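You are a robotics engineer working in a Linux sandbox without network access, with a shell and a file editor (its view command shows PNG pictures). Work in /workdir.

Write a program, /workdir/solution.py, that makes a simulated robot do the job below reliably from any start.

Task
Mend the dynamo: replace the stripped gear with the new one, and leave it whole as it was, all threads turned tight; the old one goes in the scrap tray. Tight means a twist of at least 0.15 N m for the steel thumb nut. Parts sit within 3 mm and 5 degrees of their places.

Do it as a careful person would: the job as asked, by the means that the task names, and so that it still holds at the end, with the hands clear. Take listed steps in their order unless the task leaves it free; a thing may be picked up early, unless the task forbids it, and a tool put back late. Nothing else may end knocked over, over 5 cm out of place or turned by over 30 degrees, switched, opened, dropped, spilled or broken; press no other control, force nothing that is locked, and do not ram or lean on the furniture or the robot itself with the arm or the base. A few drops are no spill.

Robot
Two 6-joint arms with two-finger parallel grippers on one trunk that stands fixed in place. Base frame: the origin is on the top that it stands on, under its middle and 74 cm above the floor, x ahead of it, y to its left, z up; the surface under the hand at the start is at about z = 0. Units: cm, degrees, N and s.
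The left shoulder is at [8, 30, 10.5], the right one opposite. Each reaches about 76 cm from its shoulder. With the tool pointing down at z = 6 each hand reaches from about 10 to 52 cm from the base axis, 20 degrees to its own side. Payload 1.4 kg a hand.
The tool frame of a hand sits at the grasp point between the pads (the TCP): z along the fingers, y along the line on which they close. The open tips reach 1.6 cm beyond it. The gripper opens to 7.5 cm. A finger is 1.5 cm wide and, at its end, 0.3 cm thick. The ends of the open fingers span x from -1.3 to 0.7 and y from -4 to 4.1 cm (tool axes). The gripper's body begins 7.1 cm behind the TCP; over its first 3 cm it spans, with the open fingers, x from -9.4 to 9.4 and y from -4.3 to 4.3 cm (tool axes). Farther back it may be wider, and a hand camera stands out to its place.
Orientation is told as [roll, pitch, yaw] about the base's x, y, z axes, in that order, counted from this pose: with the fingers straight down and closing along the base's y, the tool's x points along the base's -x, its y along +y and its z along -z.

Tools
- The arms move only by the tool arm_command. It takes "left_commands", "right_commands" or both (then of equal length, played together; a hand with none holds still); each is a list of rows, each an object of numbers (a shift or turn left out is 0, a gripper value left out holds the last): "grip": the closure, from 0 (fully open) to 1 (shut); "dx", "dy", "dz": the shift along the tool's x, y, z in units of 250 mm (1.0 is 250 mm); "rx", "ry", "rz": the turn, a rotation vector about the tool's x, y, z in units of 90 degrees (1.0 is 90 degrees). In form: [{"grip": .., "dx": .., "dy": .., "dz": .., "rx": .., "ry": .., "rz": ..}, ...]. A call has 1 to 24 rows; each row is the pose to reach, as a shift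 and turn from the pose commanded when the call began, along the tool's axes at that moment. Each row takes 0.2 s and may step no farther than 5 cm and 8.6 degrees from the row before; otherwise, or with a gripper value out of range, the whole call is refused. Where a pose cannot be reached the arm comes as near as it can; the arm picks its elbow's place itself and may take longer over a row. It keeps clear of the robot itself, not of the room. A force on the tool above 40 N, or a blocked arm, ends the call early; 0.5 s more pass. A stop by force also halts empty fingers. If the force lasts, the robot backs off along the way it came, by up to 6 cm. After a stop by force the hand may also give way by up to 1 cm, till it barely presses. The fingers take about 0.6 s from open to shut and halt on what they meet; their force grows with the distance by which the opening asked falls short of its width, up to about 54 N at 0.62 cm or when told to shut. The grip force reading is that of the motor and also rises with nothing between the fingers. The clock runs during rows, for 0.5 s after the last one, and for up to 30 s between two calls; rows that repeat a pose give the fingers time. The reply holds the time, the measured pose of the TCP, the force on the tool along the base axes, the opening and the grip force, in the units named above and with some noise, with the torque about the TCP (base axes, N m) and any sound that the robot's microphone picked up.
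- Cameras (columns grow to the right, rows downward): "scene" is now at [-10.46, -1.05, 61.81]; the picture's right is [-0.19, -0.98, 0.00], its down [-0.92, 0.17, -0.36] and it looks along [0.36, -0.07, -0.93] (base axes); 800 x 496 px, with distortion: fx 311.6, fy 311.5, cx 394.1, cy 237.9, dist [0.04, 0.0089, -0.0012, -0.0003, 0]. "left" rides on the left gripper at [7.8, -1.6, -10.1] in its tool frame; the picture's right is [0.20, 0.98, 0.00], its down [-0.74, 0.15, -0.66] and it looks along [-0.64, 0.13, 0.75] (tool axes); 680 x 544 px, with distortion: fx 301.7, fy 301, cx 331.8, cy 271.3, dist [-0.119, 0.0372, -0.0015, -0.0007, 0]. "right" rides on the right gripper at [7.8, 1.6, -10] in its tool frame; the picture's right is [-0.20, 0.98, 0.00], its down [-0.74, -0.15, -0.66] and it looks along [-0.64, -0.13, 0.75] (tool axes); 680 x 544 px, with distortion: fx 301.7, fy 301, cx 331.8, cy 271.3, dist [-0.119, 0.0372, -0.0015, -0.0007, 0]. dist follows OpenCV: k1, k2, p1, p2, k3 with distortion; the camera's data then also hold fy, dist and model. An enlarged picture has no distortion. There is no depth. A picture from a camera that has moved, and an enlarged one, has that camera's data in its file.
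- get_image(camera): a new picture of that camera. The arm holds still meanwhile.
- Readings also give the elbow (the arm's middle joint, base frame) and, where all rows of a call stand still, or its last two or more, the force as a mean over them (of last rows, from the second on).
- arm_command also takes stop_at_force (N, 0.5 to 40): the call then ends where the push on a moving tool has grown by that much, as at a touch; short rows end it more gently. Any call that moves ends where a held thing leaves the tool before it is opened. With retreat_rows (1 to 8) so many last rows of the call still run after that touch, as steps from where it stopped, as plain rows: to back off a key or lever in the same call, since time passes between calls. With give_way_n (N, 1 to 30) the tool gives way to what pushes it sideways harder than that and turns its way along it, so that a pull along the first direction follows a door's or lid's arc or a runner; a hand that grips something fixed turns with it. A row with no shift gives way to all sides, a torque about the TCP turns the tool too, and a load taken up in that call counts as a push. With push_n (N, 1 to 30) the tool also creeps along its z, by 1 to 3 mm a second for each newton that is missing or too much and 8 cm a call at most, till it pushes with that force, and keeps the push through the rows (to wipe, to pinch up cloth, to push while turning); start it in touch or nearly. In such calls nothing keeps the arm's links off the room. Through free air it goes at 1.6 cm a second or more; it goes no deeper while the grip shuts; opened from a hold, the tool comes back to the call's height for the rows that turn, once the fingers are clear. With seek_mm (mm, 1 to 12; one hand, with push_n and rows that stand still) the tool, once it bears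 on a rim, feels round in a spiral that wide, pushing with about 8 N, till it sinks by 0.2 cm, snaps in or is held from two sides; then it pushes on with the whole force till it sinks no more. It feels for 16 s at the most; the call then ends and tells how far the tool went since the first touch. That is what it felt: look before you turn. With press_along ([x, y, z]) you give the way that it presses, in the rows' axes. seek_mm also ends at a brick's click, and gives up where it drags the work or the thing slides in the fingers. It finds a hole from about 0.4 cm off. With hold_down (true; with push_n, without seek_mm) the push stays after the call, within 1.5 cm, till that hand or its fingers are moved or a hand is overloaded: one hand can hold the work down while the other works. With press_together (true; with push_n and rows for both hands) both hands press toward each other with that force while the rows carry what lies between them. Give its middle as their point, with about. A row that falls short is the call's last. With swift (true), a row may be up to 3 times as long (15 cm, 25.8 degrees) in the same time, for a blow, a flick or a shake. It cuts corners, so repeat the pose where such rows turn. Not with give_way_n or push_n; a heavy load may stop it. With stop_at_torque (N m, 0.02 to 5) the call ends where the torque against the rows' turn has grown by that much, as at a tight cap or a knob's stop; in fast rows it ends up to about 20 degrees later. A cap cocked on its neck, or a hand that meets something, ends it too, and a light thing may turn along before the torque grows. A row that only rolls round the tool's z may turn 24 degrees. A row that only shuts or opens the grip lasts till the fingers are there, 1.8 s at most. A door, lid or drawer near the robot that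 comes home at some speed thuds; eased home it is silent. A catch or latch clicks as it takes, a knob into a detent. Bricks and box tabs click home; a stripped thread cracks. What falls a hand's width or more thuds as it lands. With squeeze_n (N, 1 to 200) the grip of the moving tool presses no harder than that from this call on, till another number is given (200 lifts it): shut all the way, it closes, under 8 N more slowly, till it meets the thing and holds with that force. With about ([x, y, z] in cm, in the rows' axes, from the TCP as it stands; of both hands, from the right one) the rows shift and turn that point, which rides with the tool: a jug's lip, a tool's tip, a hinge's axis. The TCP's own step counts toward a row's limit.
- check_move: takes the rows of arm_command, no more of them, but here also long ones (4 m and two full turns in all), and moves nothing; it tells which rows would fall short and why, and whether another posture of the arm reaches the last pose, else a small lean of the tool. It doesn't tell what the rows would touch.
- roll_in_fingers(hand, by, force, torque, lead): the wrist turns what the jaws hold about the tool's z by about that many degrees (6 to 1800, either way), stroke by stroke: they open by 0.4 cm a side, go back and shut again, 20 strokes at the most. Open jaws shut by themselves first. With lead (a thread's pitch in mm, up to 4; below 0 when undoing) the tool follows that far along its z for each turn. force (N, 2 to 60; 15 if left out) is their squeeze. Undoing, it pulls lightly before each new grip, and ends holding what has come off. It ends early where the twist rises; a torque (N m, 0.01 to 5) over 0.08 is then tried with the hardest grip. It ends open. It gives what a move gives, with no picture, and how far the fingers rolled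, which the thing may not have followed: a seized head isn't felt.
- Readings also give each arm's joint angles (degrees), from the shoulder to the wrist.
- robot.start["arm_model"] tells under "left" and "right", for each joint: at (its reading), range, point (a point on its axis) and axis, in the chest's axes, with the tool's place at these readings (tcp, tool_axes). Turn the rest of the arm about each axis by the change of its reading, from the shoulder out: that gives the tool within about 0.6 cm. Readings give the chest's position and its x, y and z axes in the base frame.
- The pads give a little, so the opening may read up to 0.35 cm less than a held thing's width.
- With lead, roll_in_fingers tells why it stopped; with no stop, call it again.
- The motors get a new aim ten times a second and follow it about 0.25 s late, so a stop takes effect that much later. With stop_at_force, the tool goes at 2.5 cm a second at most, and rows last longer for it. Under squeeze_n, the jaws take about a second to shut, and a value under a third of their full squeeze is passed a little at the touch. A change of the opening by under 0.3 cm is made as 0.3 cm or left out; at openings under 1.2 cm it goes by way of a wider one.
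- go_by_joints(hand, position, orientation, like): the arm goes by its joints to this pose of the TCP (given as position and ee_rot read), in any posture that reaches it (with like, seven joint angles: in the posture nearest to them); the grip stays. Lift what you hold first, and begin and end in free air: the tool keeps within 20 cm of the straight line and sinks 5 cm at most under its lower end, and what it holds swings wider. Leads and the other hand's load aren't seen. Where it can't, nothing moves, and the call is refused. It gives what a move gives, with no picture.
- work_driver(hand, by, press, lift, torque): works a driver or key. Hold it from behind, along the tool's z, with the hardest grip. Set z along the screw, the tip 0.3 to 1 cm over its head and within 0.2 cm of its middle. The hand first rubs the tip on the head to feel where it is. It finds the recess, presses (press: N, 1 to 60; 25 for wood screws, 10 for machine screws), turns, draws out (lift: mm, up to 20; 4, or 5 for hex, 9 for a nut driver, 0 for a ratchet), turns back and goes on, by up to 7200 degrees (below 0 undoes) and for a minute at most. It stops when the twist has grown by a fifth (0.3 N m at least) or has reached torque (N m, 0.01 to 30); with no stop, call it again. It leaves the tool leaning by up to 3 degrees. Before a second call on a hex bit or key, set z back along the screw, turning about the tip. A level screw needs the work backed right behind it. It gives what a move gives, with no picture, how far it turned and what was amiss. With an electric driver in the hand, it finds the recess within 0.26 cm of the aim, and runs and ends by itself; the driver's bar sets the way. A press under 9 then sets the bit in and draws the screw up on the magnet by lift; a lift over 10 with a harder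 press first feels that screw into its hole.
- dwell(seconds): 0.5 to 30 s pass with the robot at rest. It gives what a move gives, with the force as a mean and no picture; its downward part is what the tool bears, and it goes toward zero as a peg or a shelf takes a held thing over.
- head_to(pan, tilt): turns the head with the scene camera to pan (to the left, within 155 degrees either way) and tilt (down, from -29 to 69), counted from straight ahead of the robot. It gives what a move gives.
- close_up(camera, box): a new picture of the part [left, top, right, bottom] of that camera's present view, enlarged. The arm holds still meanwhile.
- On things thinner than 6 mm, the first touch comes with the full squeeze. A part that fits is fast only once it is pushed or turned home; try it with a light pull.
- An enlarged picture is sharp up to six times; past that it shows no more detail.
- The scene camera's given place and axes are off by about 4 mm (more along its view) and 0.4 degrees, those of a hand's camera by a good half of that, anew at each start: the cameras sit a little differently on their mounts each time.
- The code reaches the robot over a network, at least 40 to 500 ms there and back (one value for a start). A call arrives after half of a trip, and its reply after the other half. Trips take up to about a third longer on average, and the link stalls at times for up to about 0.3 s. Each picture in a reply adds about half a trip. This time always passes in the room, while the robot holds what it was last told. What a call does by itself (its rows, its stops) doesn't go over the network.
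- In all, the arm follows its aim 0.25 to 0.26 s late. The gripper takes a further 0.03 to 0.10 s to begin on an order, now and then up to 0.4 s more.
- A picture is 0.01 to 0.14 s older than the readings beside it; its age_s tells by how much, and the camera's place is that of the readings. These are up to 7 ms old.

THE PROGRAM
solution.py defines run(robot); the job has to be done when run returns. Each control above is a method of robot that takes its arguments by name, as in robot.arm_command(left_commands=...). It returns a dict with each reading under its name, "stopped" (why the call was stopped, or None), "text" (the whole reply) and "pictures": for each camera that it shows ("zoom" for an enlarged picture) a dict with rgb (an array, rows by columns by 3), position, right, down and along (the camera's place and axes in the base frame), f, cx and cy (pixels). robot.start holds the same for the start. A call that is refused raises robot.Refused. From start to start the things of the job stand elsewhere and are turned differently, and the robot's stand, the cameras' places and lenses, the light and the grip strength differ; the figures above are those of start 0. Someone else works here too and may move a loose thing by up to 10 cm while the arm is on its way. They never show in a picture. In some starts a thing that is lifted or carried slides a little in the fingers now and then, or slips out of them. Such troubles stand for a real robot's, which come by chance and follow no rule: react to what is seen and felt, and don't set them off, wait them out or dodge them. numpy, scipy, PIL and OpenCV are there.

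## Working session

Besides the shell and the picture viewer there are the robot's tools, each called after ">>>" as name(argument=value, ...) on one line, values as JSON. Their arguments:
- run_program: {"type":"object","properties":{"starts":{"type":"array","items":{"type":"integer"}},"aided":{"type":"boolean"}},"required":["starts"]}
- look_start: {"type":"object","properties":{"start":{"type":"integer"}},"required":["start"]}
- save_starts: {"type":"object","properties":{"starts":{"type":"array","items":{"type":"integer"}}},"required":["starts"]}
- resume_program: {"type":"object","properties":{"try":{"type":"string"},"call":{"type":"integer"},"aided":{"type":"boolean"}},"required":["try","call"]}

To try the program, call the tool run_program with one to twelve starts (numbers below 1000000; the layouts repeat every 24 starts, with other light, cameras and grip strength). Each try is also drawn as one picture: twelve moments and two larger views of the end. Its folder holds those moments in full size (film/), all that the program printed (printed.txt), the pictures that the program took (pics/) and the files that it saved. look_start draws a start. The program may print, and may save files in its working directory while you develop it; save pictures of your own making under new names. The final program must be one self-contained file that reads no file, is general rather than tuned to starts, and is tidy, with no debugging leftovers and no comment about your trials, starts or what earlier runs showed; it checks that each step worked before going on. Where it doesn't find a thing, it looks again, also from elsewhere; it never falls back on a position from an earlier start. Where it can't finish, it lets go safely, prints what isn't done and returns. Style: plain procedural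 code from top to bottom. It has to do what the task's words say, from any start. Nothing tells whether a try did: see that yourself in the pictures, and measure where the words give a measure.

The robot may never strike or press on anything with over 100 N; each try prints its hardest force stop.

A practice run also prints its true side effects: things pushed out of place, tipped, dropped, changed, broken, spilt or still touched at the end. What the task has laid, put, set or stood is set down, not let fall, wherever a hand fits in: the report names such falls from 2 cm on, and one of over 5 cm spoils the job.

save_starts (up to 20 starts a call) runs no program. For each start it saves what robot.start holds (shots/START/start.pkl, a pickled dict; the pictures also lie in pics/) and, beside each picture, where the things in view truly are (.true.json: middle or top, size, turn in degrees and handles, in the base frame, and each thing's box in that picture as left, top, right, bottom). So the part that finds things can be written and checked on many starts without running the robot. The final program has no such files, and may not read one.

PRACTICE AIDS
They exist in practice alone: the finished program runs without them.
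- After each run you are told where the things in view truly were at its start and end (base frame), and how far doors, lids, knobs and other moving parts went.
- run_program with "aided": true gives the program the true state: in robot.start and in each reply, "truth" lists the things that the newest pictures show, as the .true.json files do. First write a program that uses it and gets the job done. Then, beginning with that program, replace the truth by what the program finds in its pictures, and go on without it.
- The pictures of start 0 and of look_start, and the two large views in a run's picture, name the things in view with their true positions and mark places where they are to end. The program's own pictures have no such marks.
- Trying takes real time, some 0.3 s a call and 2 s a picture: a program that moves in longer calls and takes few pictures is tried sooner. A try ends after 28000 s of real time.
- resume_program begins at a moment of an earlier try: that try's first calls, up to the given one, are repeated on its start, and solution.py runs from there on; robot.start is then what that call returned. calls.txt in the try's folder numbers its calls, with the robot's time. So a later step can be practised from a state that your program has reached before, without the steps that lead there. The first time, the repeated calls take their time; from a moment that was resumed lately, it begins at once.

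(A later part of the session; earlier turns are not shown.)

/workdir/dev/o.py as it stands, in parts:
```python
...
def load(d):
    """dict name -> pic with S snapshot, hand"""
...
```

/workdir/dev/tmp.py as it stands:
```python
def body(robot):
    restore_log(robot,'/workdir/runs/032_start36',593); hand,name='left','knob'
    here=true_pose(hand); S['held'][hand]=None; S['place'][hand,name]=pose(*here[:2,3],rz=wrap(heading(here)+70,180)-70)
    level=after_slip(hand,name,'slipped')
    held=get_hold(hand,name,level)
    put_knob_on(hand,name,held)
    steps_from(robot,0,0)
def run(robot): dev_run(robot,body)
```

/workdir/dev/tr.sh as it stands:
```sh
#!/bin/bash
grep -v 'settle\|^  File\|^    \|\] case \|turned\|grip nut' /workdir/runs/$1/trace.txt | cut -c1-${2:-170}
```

```bash
cd /workdir/dev; f(){ echo "== $1"; ./tr.sh 035_start$1 ${4:-150} | sed -n "/$2/,\$p" | grep -v ' lower ' | head -$3; }; f 35 'INJECTED' 34; f 38 INJECTED 30; f 42 INJECTED 34; f 43 'INJECTED left knob' 24
```

```text
== 35
[32 42s w49] INJECTED left knob [18.3 15.5 11.9] 21 ([23.8, 7.5, 1.1], 180)
[44 57s w70] inspect knob 0.07 [15.86 16.84  5.68] 29 ([23.8, 7.5, 1.1], 180)
[55 72s w92] inspect knob 0.34 [23.92  7.69  1.2 ] 180 ([23.8, 7.5, 1.1], 180)
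[60 84s w100]   closer [-0.05 -0.05  0.  ] [23.9  7.7  2.3  0.   0.   0. ]
[63 90s w105]   took 4.37 [-0.1 -0.   1.3 -0.3 -0.3 -0. ]
[67 96s w114] bare 0 1.0 [26. 44.  0.  0.  0.  0.]
[67 96s w114]   set at 180 [ 25.9  44.1   1.9  -0.   -0.  -40. ]
[83 120s w144] inspect knob 0.38 [25.95 43.65  0.95] 180 ([25.9, 43.2, 1.1], 180)
[90 130s w154]   closer [-0.2  -0.05  0.  ] [ 26.   43.7   2.    0.    0.  -10. ]
[93 136s w159]   took 4.41 [  0.1  -0.1   1.    0.1   0.  -10.1]
[94 138s w160]   set at 180 [ 26.1  44.    1.6   0.    0.  -40. ]
[111 159s w188] inspect knob 0.39 [25.95 43.95  0.75] 180 ([26.0, 43.5, 1.1], 180)
[118 169s w197]   closer [-0.05 -0.05  0.  ] [ 26.   44.    1.8   0.    0.  -10. ]
[121 175s w202]   took 4.41 [ 0.1  0.   0.9  0.2  0.1 -9.7]
[122 176s w204]   set at 180 [ 26.1  43.9   1.5   0.   -0.  -40. ]
[139 198s w237] inspect knob 0.4 [25.95 43.86  0.75] 180 ([26.0, 43.4, 1.1], 180)
[146 208s w247]   closer [-0.05 -0.05  0.  ] [ 26.   43.9   1.8   0.    0.  -10. ]
[149 214s w253]   took 4.37 [ -0.    0.    1.   -0.   -0.1 -10. ]
[150 215s w254]   set at 180 [ 26.   44.    1.6  -0.   -0.  -40. ]
[167 237s w284] inspect knob 0.38 [26.16 43.95  0.7 ] 180 None
[174 248s w293]   closer [-0.2  0.1  0. ] [ 26.2  44.    1.8   0.    0.  -10. ]
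[177 254s w299]   took 4.41 [ -0.    0.1   1.1  -0.1  -0.1 -10.2]
[178 255s w300]   set at 180 [ 25.9  44.    1.6   0.   -0.  -40. ]
[195 277s w332] inspect knob 0.39 [26.01 43.86  0.83] 180 ([26.0, 43.3, 1.1], 180)
[202 287s w343]   closer [-0.2  0.1  0. ] [ 26.   43.9   1.9   0.    0.  -10. ]
[205 294s w349]   took 4.41 [-0.  -0.1  0.9  0.1  0.  -9.7]
[206 295s w351]   set at 180 [ 26.   44.1   1.5  -0.   -0.  -40. ]
[223 317s w381] inspect knob 0.39 [26.1  43.95  0.88] 180 ([26.1, 43.3, 1.1], 180)
[230 327s w390]   closer [-0.05  0.1   0.  ] [ 26.1  44.    2.    0.    0.  -10. ]
[233 333s w396]   took 4.37 [  0.1  -0.    0.9   0.2   0.4 -10.2]
[234 335s w398]   set at 180 [ 26.1  44.    1.5  -0.   -0.  -40. ]
[241 345s w410] Traceback (most recent call last):

== 38
[29 38s w46] INJECTED left knob [23.  33.7 11.8] 0 ([26.4, 39.2, 1.1], 180)
[42 52s w66] inspect knob 0.37 [26.5  39.32  1.13] 180 ([26.4, 39.2, 1.1], 180)
[47 61s w72]   closer [-0.05  0.1   0.  ] [26.5 39.3  2.2  0.   0.   0. ]
[51 68s w80]   took 4.37 [-0.1  0.2  1.8 -0.5  0.1  0.3]
[55 74s w88] bare 0 1.0 [26. 44.  0.  0.  0.  0.]
[55 74s w88]   set at 180 [ 25.8  43.9   2.3  -0.   -0.  -40. ]
[71 96s w116] inspect knob 0.39 [25.95 43.95  1.2 ] 180 None
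[78 106s w124]   closer [-0.2 -0.2  0. ] [ 26.   44.    2.3   0.    0.  -10. ]
[81 112s w128]   took 4.42 [-0.1  0.1  1.  -0.2 -0.2 -9.7]
[82 113s w130]   set at 180 [ 25.9  44.    1.6   0.   -0.  -40. ]
[99 133s w156] inspect knob 0.39 [26.25 43.95  1.2 ] 180 ([25.9, 43.5, 1.1], 180)
[106 142s w165]   closer [-0.35 -0.2   0.  ] [ 26.3  44.    2.3   0.    0.  -10. ]
[109 148s w170]   took 4.39 [  0.   -0.    1.1   0.2   0.3 -10. ]
[110 149s w171]   set at 180 [ 26.   44.    1.6  -0.   -0.  -40. ]
[127 170s w202] inspect knob 0.38 [26.1  44.1   1.25] 180 ([25.9, 43.7, 1.1], 180)
[134 180s w211]   closer [-0.2 -0.2  0. ] [ 26.1  44.1   2.4   0.    0.  -10. ]
[137 186s w217]   took 4.39 [-0.  -0.   1.1 -0.1 -0.2 -9.7]
[138 187s w218]   set at 180 [ 26.   44.    1.7   0.   -0.  -40. ]
[155 208s w249] inspect knob 0.38 [26.16 43.95  1.2 ] 180 None
[162 218s w259]   closer [-0.2  0.1  0. ] [ 26.2  44.    2.3   0.    0.  -10. ]
[165 224s w264]   took 4.42 [  0.    0.    1.    0.2   0.1 -10.1]
[166 225s w266]   set at 180 [ 26.   44.    1.6   0.   -0.  -40. ]
[183 246s w297] inspect knob 0.39 [26.1  43.95  1.2 ] 180 ([25.9, 43.6, 1.1], 180)
[190 256s w307]   closer [-0.2  -0.05  0.  ] [ 26.1  44.    2.3   0.    0.  -10. ]
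[193 262s w313]   took 4.39 [ -0.    0.1   1.1  -0.   -0.1 -10.2]
[194 263s w314]   set at 180 [ 26.   44.    1.6   0.    0.  -40. ]
[211 284s w344] inspect knob 0.38 [26.1 43.8  1.2] 180 ([25.9, 43.5, 1.1], 180)
[218 294s w353]   closer [-0.2  -0.05  0.  ] [ 26.1  43.8   2.3   0.    0.  -10. ]
[221 300s w358]   took 4.39 [ -0.    0.1   1.1  -0.2  -0.1 -10. ]
[222 301s w360]   set at 180 [ 25.9  44.    1.7  -0.    0.  -40. ]
== 42
[200 338s w535] INJECTED right nut [22.   0.2 10.2] 0 ([24.4, -0.2, 4.5], 180)
[213 352s w556] inspect nut 0.42 [24.36  0.07  4.45] 180 ([24.4, -0.2, 4.5], 180)
[218 362s w565]   closer [-0.08 -0.08  0.  ] [24.4  0.1  5.6  0.   0.  -4.8]
[221 368s w569]   took 2.44 [ 0.   0.1  1.1  0.1  0.  -4.9]
[225 374s w578] bare 0 1.0 [ 26. -44.   0.   0.   0.   0.]
[225 374s w578]   set at 180 [ 26.1 -44.1   1.5   0.    0.   40. ]
[241 397s w607] inspect nut 0.45 [ 25.84 -43.52   0.22] 180 ([26.2, -43.5, 0.7], 180)
[247 406s w614]   closer [0.16 0.   0.  ] [ 25.8 -43.5   1.4   0.    0.   10. ]
[250 412s w618]   took 2.46 [-0.1 -0.   1.2  0.1  0.1  9.8]
[251 413s w620]   set at 180 [ 25.9 -44.    1.6  -0.   -0.   40. ]
[268 433s w646] inspect nut 0.44 [ 25.76 -44.     0.15] 180 ([26.3, -43.9, 0.7], 180)
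[274 442s w655]   closer [0.24 0.08 0.  ] [ 25.8 -44.    1.3   0.    0.   10. ]
[277 448s w662]   took 2.44 [-0.1 -0.1  1.1  0.2 -0.2  9.4]
[278 450s w663]   set at 180 [ 25.8 -44.    1.6   0.    0.   40. ]
[295 470s w689] inspect nut 0.43 [ 25.76 -43.84   0.15] 180 ([26.2, -43.8, 0.7], 180)
[301 479s w696]   closer [ 0.   -0.08  0.  ] [ 25.8 -43.8   1.3   0.    0.   10. ]
[304 485s w701]   took 2.44 [ 0.1 -0.   1.3 -0.2  0.  10. ]
[305 486s w702]   set at 180 [ 26.1 -43.9   1.8  -0.   -0.   40. ]
[322 507s w729] inspect nut 0.44 [ 25.84 -43.84  -0.15] 180 ([26.4, -43.8, 0.7], 180)
[328 517s w735]   closer [ 0.16 -0.08  0.  ] [ 25.8 -43.8   1.    0.    0.   10. ]
[331 523s w740]   took 2.44 [-0.  -0.1  1.2  0.4 -0.3 10. ]
[332 524s w741]   set at 180 [ 25.9 -43.9   1.7  -0.    0.   40. ]
[348 544s w768] inspect nut 0.43 [ 25.79 -43.95  -0.15] 180 ([26.4, -43.8, 0.7], 180)
[354 554s w776]   closer [0.16 0.08 0.  ] [ 25.8 -44.    1.    0.    0.   10. ]
[357 560s w780]   took 2.44 [-0.   0.   1.3  0.1 -0.1 10. ]
[358 561s w781]   set at 180 [ 26.  -44.    1.8  -0.   -0.   40. ]
[374 582s w805] inspect nut 0.43 [ 25.95 -44.    -0.27] 180 ([26.5, -43.9, 0.7], 180)
[380 591s w811]   closer [0.16 0.   0.  ] [ 26.  -44.    0.9   0.    0.   10. ]
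[383 597s w816]   took 2.44 [-0.1 -0.2  1.3  0.4 -0.2 10. ]
[384 598s w817]   set at 180 [ 25.7 -43.9   1.8  -0.   -0.   40. ]
[390 608s w825] Traceback (most recent call last):

== 43
[665 1034s w1453] INJECTED left knob [23.1 32.5 11.5] 28 ([17.2, 32.8, 2.0], 167)
[678 1048s w1472] inspect knob 0.29 [17.43 33.08  1.83] 169 ([17.2, 32.8, 2.0], 167)
[684 1058s w1479]   closer [-0.35  0.1   0.  ] [ 17.4  33.1   2.9   0.    0.  -35.4]
[687 1064s w1483]   took 4.48 [ -0.   -0.    1.    5.9   9.7 -29.6]
[691 1070s w1490] bare 0 0.999 [26.  43.8  0.   0.   0.   0. ]
[691 1070s w1490]   set at 169 [ 26.   43.8   2.   -0.   -0.  -40.5]
[707 1094s w1520] inspect knob 0.36 [26.1  43.55  0.7 ] 180 ([26.0, 43.5, 1.1], 180)
[714 1103s w1529]   closer [-0.2  -0.05  0.  ] [ 26.1  43.6   1.8   0.    0.  -10.5]
[717 1109s w1534]   took 4.41 [ -0.    0.    1.   -0.    0.  -10.8]
[718 1110s w1535]   set at 180 [ 25.9  43.7   1.6   0.   -0.  -40.5]
[735 1131s w1563] inspect knob 0.37 [26.16 43.7   0.45] 180 ([26.0, 43.5, 1.1], 180)
[742 1141s w1571]   closer [-0.2  -0.05  0.  ] [ 26.2  43.7   1.6   0.    0.  -10.5]
[745 1147s w1576]   took 4.41 [ -0.1  -0.    1.1   0.1  -0.1 -10.5]
[746 1148s w1578]   set at 180 [ 25.9  43.8   1.6  -0.   -0.  -40.5]
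[763 1170s w1607] inspect knob 0.37 [26.16 43.85  0.75] 180 ([26.1, 43.5, 1.1], 180)
[770 1180s w1615]   closer [-0.2 -0.2  0. ] [ 26.2  43.9   1.8   0.    0.  -10.5]
[773 1186s w1620]   took 4.44 [ -0.1   0.    1.1   0.2   0.  -10.5]
[774 1187s w1621]   set at 180 [ 25.9  43.8   1.6  -0.    0.  -40.5]
[791 1208s w1646] inspect knob 0.37 [26.1  43.7   0.63] 180 ([26.1, 43.4, 1.1], 180)
[798 1217s w1655]   closer [-0.2  -0.05  0.  ] [ 26.1  43.7   1.7   0.    0.  -10.5]
[801 1223s w1660]   took 4.41 [  0.    0.    1.    0.1  -0.4 -10.3]
[802 1225s w1661]   set at 180 [ 26.   43.7   1.6  -0.    0.  -40.5]
[819 1246s w1688] inspect knob 0.37 [26.1 43.7  0.7] 180 ([26.0, 43.3, 1.1], 180)
[826 1255s w1697]   closer [-0.2  -0.05  0.  ] [ 26.1  43.7   1.8   0.    0.  -10.5]
```

```bash
cd /workdir/dev; f(){ echo "== $1"; ./tr.sh 035_start$1 ${4:-150} | sed -n "/$2/,\$p" | grep -v ' lower ' | head -$3; }; f 37 'INJECTED left knob' 16; f 49 'INJECTED left nut' 22; f 40 INJECTED 10; tail -12 ../runs/035_start40/trace.txt | cut -c1-150; f 41 INJECTED 10
```

```text
== 37
[599 946s w1352] INJECTED left knob [21.6 38.3 11.5] -39 ([71.5, 34.8, 2.3], 90)
[612 960s w1369] inspect knob -0.15 [26.2  35.42 -3.21] 87 ([71.5, 34.8, 2.3], 90)
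[625 980s w1395] inspect knob -0.04 [ 8.53 38.    1.27] 87 ([71.5, 34.8, 2.3], 90)
[637 1002s w1421] inspect knob 0.09 [31.65 14.98  2.35] 74 ([71.5, 34.8, 2.3], 90)
[648 1020s w1440] inspect knob 0.07 [30.88 22.1   3.07] 85 ([71.5, 34.8, 2.3], 90)
[665 1044s w1468] inspect knob -0.03 [ 8.15 37.94  1.28] 65 ([71.5, 34.8, 2.3], 90)
[695 1083s w1512] inspect knob -0.0 [ 7.09 20.96  1.47] 79 ([71.5, 34.8, 2.3], 90)
[699 1094s w1520] ODD left [31.6 15.3  8.7] stopped in row 3 (left hand): the force on the tool passed its limit at 40 N (the readings are from after 
[700 1094s w1521]   closer [0.7  0.25 0.  ] [ 31.7  15.    3.4  -0.   -0.  -95.9]
[705 1107s w1532]   missed
[715 1119s w1548] inspect knob 0.07 [34.39 15.53  0.78] 112 ([71.5, 34.8, 2.3], 90)
[726 1135s w1570] inspect knob 0.03 [19.93 16.65  5.75] 0 ([71.5, 34.8, 2.3], 90)
[737 1154s w1593] inspect knob 0.01 [21.31  5.93  4.71] 65 ([71.5, 34.8, 2.3], 90)
[748 1172s w1614] inspect knob 0.04 [22.19 -3.66  6.72] 0 ([71.5, 34.8, 2.3], 90)
[759 1191s w1638] inspect knob 0.04 [20.25 15.77  6.48] 155 ([71.5, 34.8, 2.3], 90)
[772 1211s w1661] inspect knob -0.01 [22.84 -3.52  5.15] 65 ([71.5, 34.8, 2.3], 90)
== 49
[295 453s w622] INJECTED left nut [24.8 12.6 10.3] 22 ([28.7, 12.3, 1.3], 90)
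[308 466s w643] inspect nut -0.01 [22.61 15.61  4.91] 107 ([28.7, 12.3, 1.3], 90)
[319 482s w665] inspect nut 0.42 [18.56 -5.61  7.51] 0 ([18.6, -5.1, 7.2], 0)
[330 500s w687] inspect nut -0.02 [21.93 16.67  1.85] 107 ([28.7, 12.3, 1.3], 90)
[343 519s w712] inspect nut 0.33 [18.52 -5.54  7.45] 1 ([18.6, -5.1, 7.2], 0)
[354 537s w734] inspect nut 0.05 [21.44  7.68  5.92] 139 ([28.7, 12.3, 1.3], 90)
[365 555s w758] inspect nut -0.03 [19.13 11.05  5.02] 77 ([28.7, 12.3, 1.3], 90)
[370 565s w766]   closer [-0.48  0.72  0.  ] [ 21.4   7.7   7.    0.    0.  -17.7]
[373 571s w773]   took 1.09 [  0.1   0.4   2.2  -3.8 -40.5   9.5]
[375 574s w779] ODD left [21.1  8.3 12.8] stopped in row 2 (left hand): the held thing left the tool; the commanded pose is now the measured one [] w 
[387 587s w798] inspect nut 0.04 [22.05  8.83  5.92] 139 ([29.1, 12.5, 1.3], 90)
[398 606s w821] inspect nut -0.01 [20.19 12.76  5.35] 90 ([29.1, 12.5, 1.3], 90)
[409 624s w841] inspect nut 0.35 [18.2  -4.14  8.  ] 0 ([18.6, -3.8, 7.2], 0)
[413 630s w846] closely nut 0.99 [18.42 -4.26  6.73 -0.39  0.1  -0.  ]
[418 638s w856] in hand nut 1 0.77 [ -0.05   0.01   0.19  -2.31  -1.28 160.95]
[429 654s w897] ===== 3 taking the right nut off
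[434 660s w906] RESPOT None
[435 660s w908] SCENE [ 24.908  21.125 -89.802]
[435 660s w909] ^^^^^^^^^^^^^^^^^^^^^^^^^^^^^^^^^^^^^^^^^^^^^^^^^^^^^^^^^^^^
Refused: row 4 steps farther than a row can; nothing moved

[435 660s w909] FAILED 3 taking the right nut off row 4 steps farther than a row can; nothing moved
== 40
[242 474s w651] INJECTED right old gear [20.9 -5.6 11.9] -29 ([24.9, -6.1, 0.9], 180)
[255 492s w672] inspect old gear 0.14 [24.5  -0.63  3.85] 0 ([24.9, -6.1, 0.9], 180)
[260 501s w680] closely old gear 0.2 [24.24 -0.45  3.78  0.24 -1.74 -5.4 ]
[271 516s w698] inspect old gear 0.06 [24.37 -0.87  4.2 ] 0 ([24.9, -6.1, 0.9], 180)
[282 537s w724] inspect old gear 0.06 [25.   -5.82  1.65] 180 ([24.9, -6.1, 0.9], 180)
[293 557s w744] inspect old gear 0.12 [24.78 -0.47  3.3 ] 0 ([24.9, -6.1, 0.9], 180)
[298 568s w751] 
IndexError: list index out of range

[298 568s w751] FAILED 5 putting the stripped gear in the scrap tray list index out of range
    return pick(hand, name)
  File "solution.py", line 1258, in pick
    near = find_fallen(hand, name, attempt % 2)
  File "solution.py", line 1249, in find_fallen
    bench, askew = turn_up(hand, name, waist, bench), False
                   ~~~~~~~^^^^^^^^^^^^^^^^^^^^^^^^^^
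  File "solution.py", line 1211, in turn_up
    trace('  closer', (seen[0] - waist)[:3, 3].round(2), numbers(grasp @ DOWN).round(1))
                       ~~~~^^^
IndexError: list index out of range

[298 568s w751] FAILED 5 putting the stripped gear in the scrap tray list index out of range
== 41
[223 422s w619] INJECTED right old gear [20.4 -4.6 11.6] 21 ([19.5, -9.0, 0.9], 180)
[236 438s w640] inspect old gear 0.14 [23.32 -1.21  3.9 ] 0 ([19.5, -9.0, 0.9], 180)
[241 445s w647] closely old gear 0.2 [22.94 -1.19  3.73 -0.3   0.04 -6.12]
[252 458s w667] inspect old gear 0.06 [23.39 -1.62  4.05] 0 ([19.5, -9.0, 0.9], 180)
[263 477s w688] inspect old gear 0.08 [19.15 -8.94  0.9 ] 180 ([19.5, -9.0, 0.9], 180)
[274 495s w712] inspect old gear 0.08 [23.52 -1.4   3.9 ] 0 ([19.5, -9.0, 0.9], 180)
[283 511s w727] ODD right [21.2 16.6 12.5]  ['right hand out of reach, approached as far as the arm can: row 1 (row 1: joint 4 at its end (1 is at the
[286 515s w734] inspect old gear 0.13 [21.23 16.58  4.15] 0 ([19.5, -9.0, 0.9], 180)
[287 515s w736] d_gear_out
<run_path>.Trouble: the old gear is out of reach
```

```bash
cd /workdir/runs; python3 - <<'E'
import pickle
for d,a,b in (('035_start35',83,90),('035_start38',71,78),('035_start42',241,247),('035_start48',0,0)):
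    L=pickle.load(open(d+'/log.pkl','rb'))
    for i in range(a,b):
        if L[i][0]=='check_move': print(d,i,L[i][2].get('text','')[:300])
E
cd ../dev; for s in 48 50; do ./tr.sh 035_start$s 140 | grep 'INJ\|inspect\|took\|set at\|missed\|closely\|slip\|ODD'; done
```

```text
035_start35 84 left hand would fall short: row 3, 4 (row 3: joint 6 at its end (1 is at the shoulder); short by 4.5 cm and 149.0 degrees; another posture of the arm reaches the last pose)
035_start35 85 left hand would fall short: row 2, 3, 4 (row 2: joint 6 at its end (1 is at the shoulder); short by 3.1 cm and 131.0 degrees; another posture of the arm reaches the last pose)
035_start35 86 every row is in reach
035_start38 72 left hand would fall short: row 3, 4 (row 3: joint 6 at its end (1 is at the shoulder); short by 4.7 cm and 150.0 degrees; another posture of the arm reaches the last pose)
035_start38 73 left hand would fall short: row 2, 3, 4 (row 2: joint 6 at its end (1 is at the shoulder); short by 3.2 cm and 132.0 degrees; another posture of the arm reaches the last pose)
035_start38 74 every row is in reach
035_start42 242 right hand would fall short: row 3, 4 (row 3: joint 6 at its end (1 is at the shoulder); short by 4.4 cm and 149.0 degrees; another posture of the arm reaches the last pose)
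035_start42 243 every row is in reach
[20 31s w36] ODD left [18.7  7.8 10.8]  ['heard: pop'] w 4.44 F [0.0, -0.8, -1.9]
[26 36s w44] ODD left [22.  22.6 12. ]  ['heard: thud'] w 6.23 F [1.2, -0.7, 0.6]
[28 38s w46] INJECTED left knob [22.  22.5 12. ] 0 ([21.7, 22.4, 1.1], 0)
[41 53s w69] inspect knob 0.36 [21.92 22.63  1.85] 0 ([21.7, 22.4, 1.1], 0)
[46 62s w78] closely knob 0.67 [22.03 22.58 -0.08 -0.23  0.92  6.34]
[262 458s w667] closely new gear 0.81 [21.39 31.42  0.53  0.91 -0.63 -0.27]
[297 497s w724] closely bar 1.0 [ 31.04  44.08   0.04   0.08   0.01 -44.5 ]
[309 512s w739] INJECTED left bar [23.2 29.5 11. ] 0 ([22.7, 29.2, 1.5], 0)
[322 526s w766] inspect bar 0.81 [23.13 29.62  1.97] 0 ([22.7, 29.2, 1.5], 0)
[327 536s w773] closely bar 1.0 [ 23.14  29.62   1.47  -0.09  -0.17 -79.02]
[350 567s w803] closely bar 0.68 [ 31.68  43.44   0.09   0.18   0.03 -44.99]
[387 605s w849] closely nut 0.84 [20.41 13.59  3.81 -0.2   0.26 13.13]
[397 618s w865] INJECTED left nut [18.  13.8 10.5] 0 ([20.2, 13.6, 6.5], 0)
[420 643s w902] inspect nut 0.39 [21.46 11.35  4.97] 0 ([21.3, 11.4, 4.5], 0)
[425 650s w908] closely nut 0.98 [21.49 11.43  3.76 -0.03  0.12 -0.  ]
[511 808s w1193] closely nut 0.89 [24.35 -3.83  3.84  0.01  0.19 12.12]
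[608 982s w1462] closely knob 0.71 [17.13 45.37  0.04  0.47 -0.53 -0.33]
[631 1011s w1506] ODD left [18.3  7.7  8.5]  ['heard: snap'] w 4.38 F [2.0, -1.9, 24.5]
[21 38s w42] ODD left [17.1  8.4 10.8]  ['heard: pop'] w 4.45 F [0.7, -0.3, -1.7]
[31 50s w56] INJECTED left knob [22.4 24.3 11.9] 30 ([23.6, 27.0, 1.9], 36)
[44 69s w78] inspect knob 0.19 [23.41 27.74  2.25] 33 ([23.6, 27.0, 1.9], 36)
[52 84s w89]   took 4.45 [  -0.     0.     1.2  -14.4 -146.6    4.6]
[56 90s w96]   set at 1 [ 25.5  44.4   2.5 -11.2 -30.7 -38.9]
[72 120s w131] inspect knob 0.39 [25.8  44.1   1.65] 0 ([25.9, 43.7, 1.1], 0)
[77 131s w140] closely knob 0.67 [25.9  44.15 -0.21  0.03  0.52  6.65]
[244 497s w660] INJECTED right nut [21.4 -3.9 10.4] -30 ([21.1, 0.0, 5.1], 90)
[266 526s w696] inspect nut 0.03 [19.12 -6.78  4.44] 84 ([21.1, 0.0, 5.1], 90)
[277 546s w718] inspect nut 0.38 [19.13 14.19  4.9 ] 0 ([18.8, 14.1, 4.5], 0)
[288 569s w742] inspect nut -0.11 [23.6   1.    0.85] 90 ([21.1, 0.0, 5.1], 90)
[299 591s w766] inspect nut 0.03 [16.81  8.4   5.68] 159 ([18.8, 14.1, 4.5], 0)
[310 614s w788] inspect nut 0.15 [21.43  0.09  5.35] 90 ([21.1, 0.0, 5.1], 90)
[318 634s w803]   took 2.43 [ -0.    0.    0.9   0.2 -90.    0.1]
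[322 642s w811]   set at 50 [ 25.5 -44.4   1.9  14.  -38.3  38.3]
[338 672s w846] inspect nut 0.38 [ 25.04 -44.72   0.83] 0 ([25.6, -44.5, 0.7], 0)
[343 682s w854] closely nut 0.99 [ 25.16 -44.68  -0.15   0.43   0.92  -0.01]
[413 802s w995] closely new gear 0.82 [21.06 32.06  0.39  1.53  0.53 -6.47]
[453 858s w1072] closely bar 1.0 [ 30.98  44.15  -0.17   0.52   1.27 -44.99]
[535 962s w1235] closely nut 0.8 [19.09 14.47  3.8   0.03  0.67  9.8 ]
[623 1144s w1501] closely nut 0.77 [21.97 -3.03  3.81  0.33  0.25 47.49]
[635 1165s w1518] INJECTED right nut [20.6 -4.  10.5] 24 ([23.1, -5.6, 4.5], 180)
[658 1194s w1554] inspect nut 0.47 [23.18 -5.36  4.32] 180 ([23.1, -5.6, 4.5], 180)
[666 1211s w1569]   took 2.43 [-0.1 -0.   1.1  0.3 -0.   9.2]
[670 1218s w1580]   set at 180 [ 25.9 -44.    1.5  -0.   -0.   40. ]
[686 1246s w1613] inspect nut 0.42 [ 25.95 -44.11   0.4 ] 179 ([26.6, -44.1, 0.7], 180)
[695 1268s w1631]   took 2.43 [ -0.4  -0.    1.4  21.4 -35.7 -60.4]
[696 1270s w1633]   set at 100 [ 25.1 -44.8   2.1  14.  -38.3  38.3]
[713 1298s w1665] inspect nut 0.07 [ 25.68 -44.56   1.15] 93 ([26.2, -44.6, 1.3], 90)
[738 1340s w1706] inspect nut 0.02 [  3.31 -38.85  -0.15] 0 ([26.2, -44.6, 1.3], 90)
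[760 1377s w1741]   took 2.43 [   0.     0.     0.9    0.1 -126.9    0. ]
[761 1378s w1743]   set at 15 [ 25.6 -44.4   1.9  13.3 -36.4  38.5]
[776 1405s w1775] inspect nut 0.38 [ 25.79 -44.72   0.65] 0 ([26.5, -44.5, 0.7], 0)
[781 1415s w1784] closely nut 0.99 [ 25.73 -44.64  -0.43   0.59   0.92  -0.  ]
[880 1618s w2166] closely knob 0.7 [17.07 45.67 -0.07  0.89  0.02 -1.53]
[905 1657s w2237] ODD left [16.6  8.9  8.5]  ['heard: snap'] w 4.42 F [0.6, 0.4, 24.0]
```

```bash
cd /workdir/dev; ls; wc -l p[0-9]_*.py dev.py; cat mk.sh rs.sh tr.sh
```

```text
d1.py
dev.py
ds.py
e1.py
e10.py
e11.py
e12.py
e13.py
e14.py
e15.py
e16.py
e17.py
e18.py
e2.py
e3.py
e4.py
e5.py
e6.py
e7.py
e8.py
e9.py
full.py
inj.py
kin.py
lg.py
lib0.py
mk.sh
mont.py
names.py
o.py
off.py
old
p1_geom.py
p2_arm.py
p3_find.py
p3_more.py
p4_handle.py
p5_job.py
r1.py
r2.py
r3.py
rs.sh
t1.py
t10.py
t11.py
t12.py
t13.py
t14.py
t15.py
t16.py
t17.py
t2.py
t20.py
t21.py
t22.py
t23.py
t24.py
t25.py
t26.py
t27.py
t28.py
t29.py
t3.py
t30.py
t31.py
t32.py
t33.py
t34.py
t35.py
t36.py
t37.py
t38.py
t39.py
t4.py
t40.py
t41.py
t42.py
t43.py
t5.py
t6.py
t7.py
t8.py
t9.py
tmp.py
tr.sh
vis0.py
  222 p1_geom.py
  302 p2_arm.py
  288 p3_find.py
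  145 p3_more.py
  454 p4_handle.py
  360 p5_job.py
   74 dev.py
 1845 total
#!/bin/bash
cd /workdir/dev; cat p[0-9]_*.py dev.py "$@" > ../solution.py; python3 -c "import ast;ast.parse(open('../solution.py').read())"
#!/bin/bash
# rs.sh RUN CALL HAND NAME STEP_FROM STEP_TO ACTION : resume right after an injected or real slip
cat > tmp.py <<EOF
def body(robot):
    restore_log(robot,'/workdir/runs/$1',$2); hand,name='$3','$4'
    here=true_pose(hand); S['held'][hand]=None; S['place'][hand,name]=pose(*here[:2,3],rz=wrap(heading(here)+70,180)-70)
    level=after_slip(hand,name,'slipped')
    held=get_hold(hand,name,level)
    $7
    steps_from(robot,$5,$6)
def run(robot): dev_run(robot,body)
EOF
./mk.sh tmp.py
#!/bin/bash
grep -v 'settle\|^  File\|^    \|\] case \|turned\|grip nut' /workdir/runs/$1/trace.txt | cut -c1-${2:-170}
```

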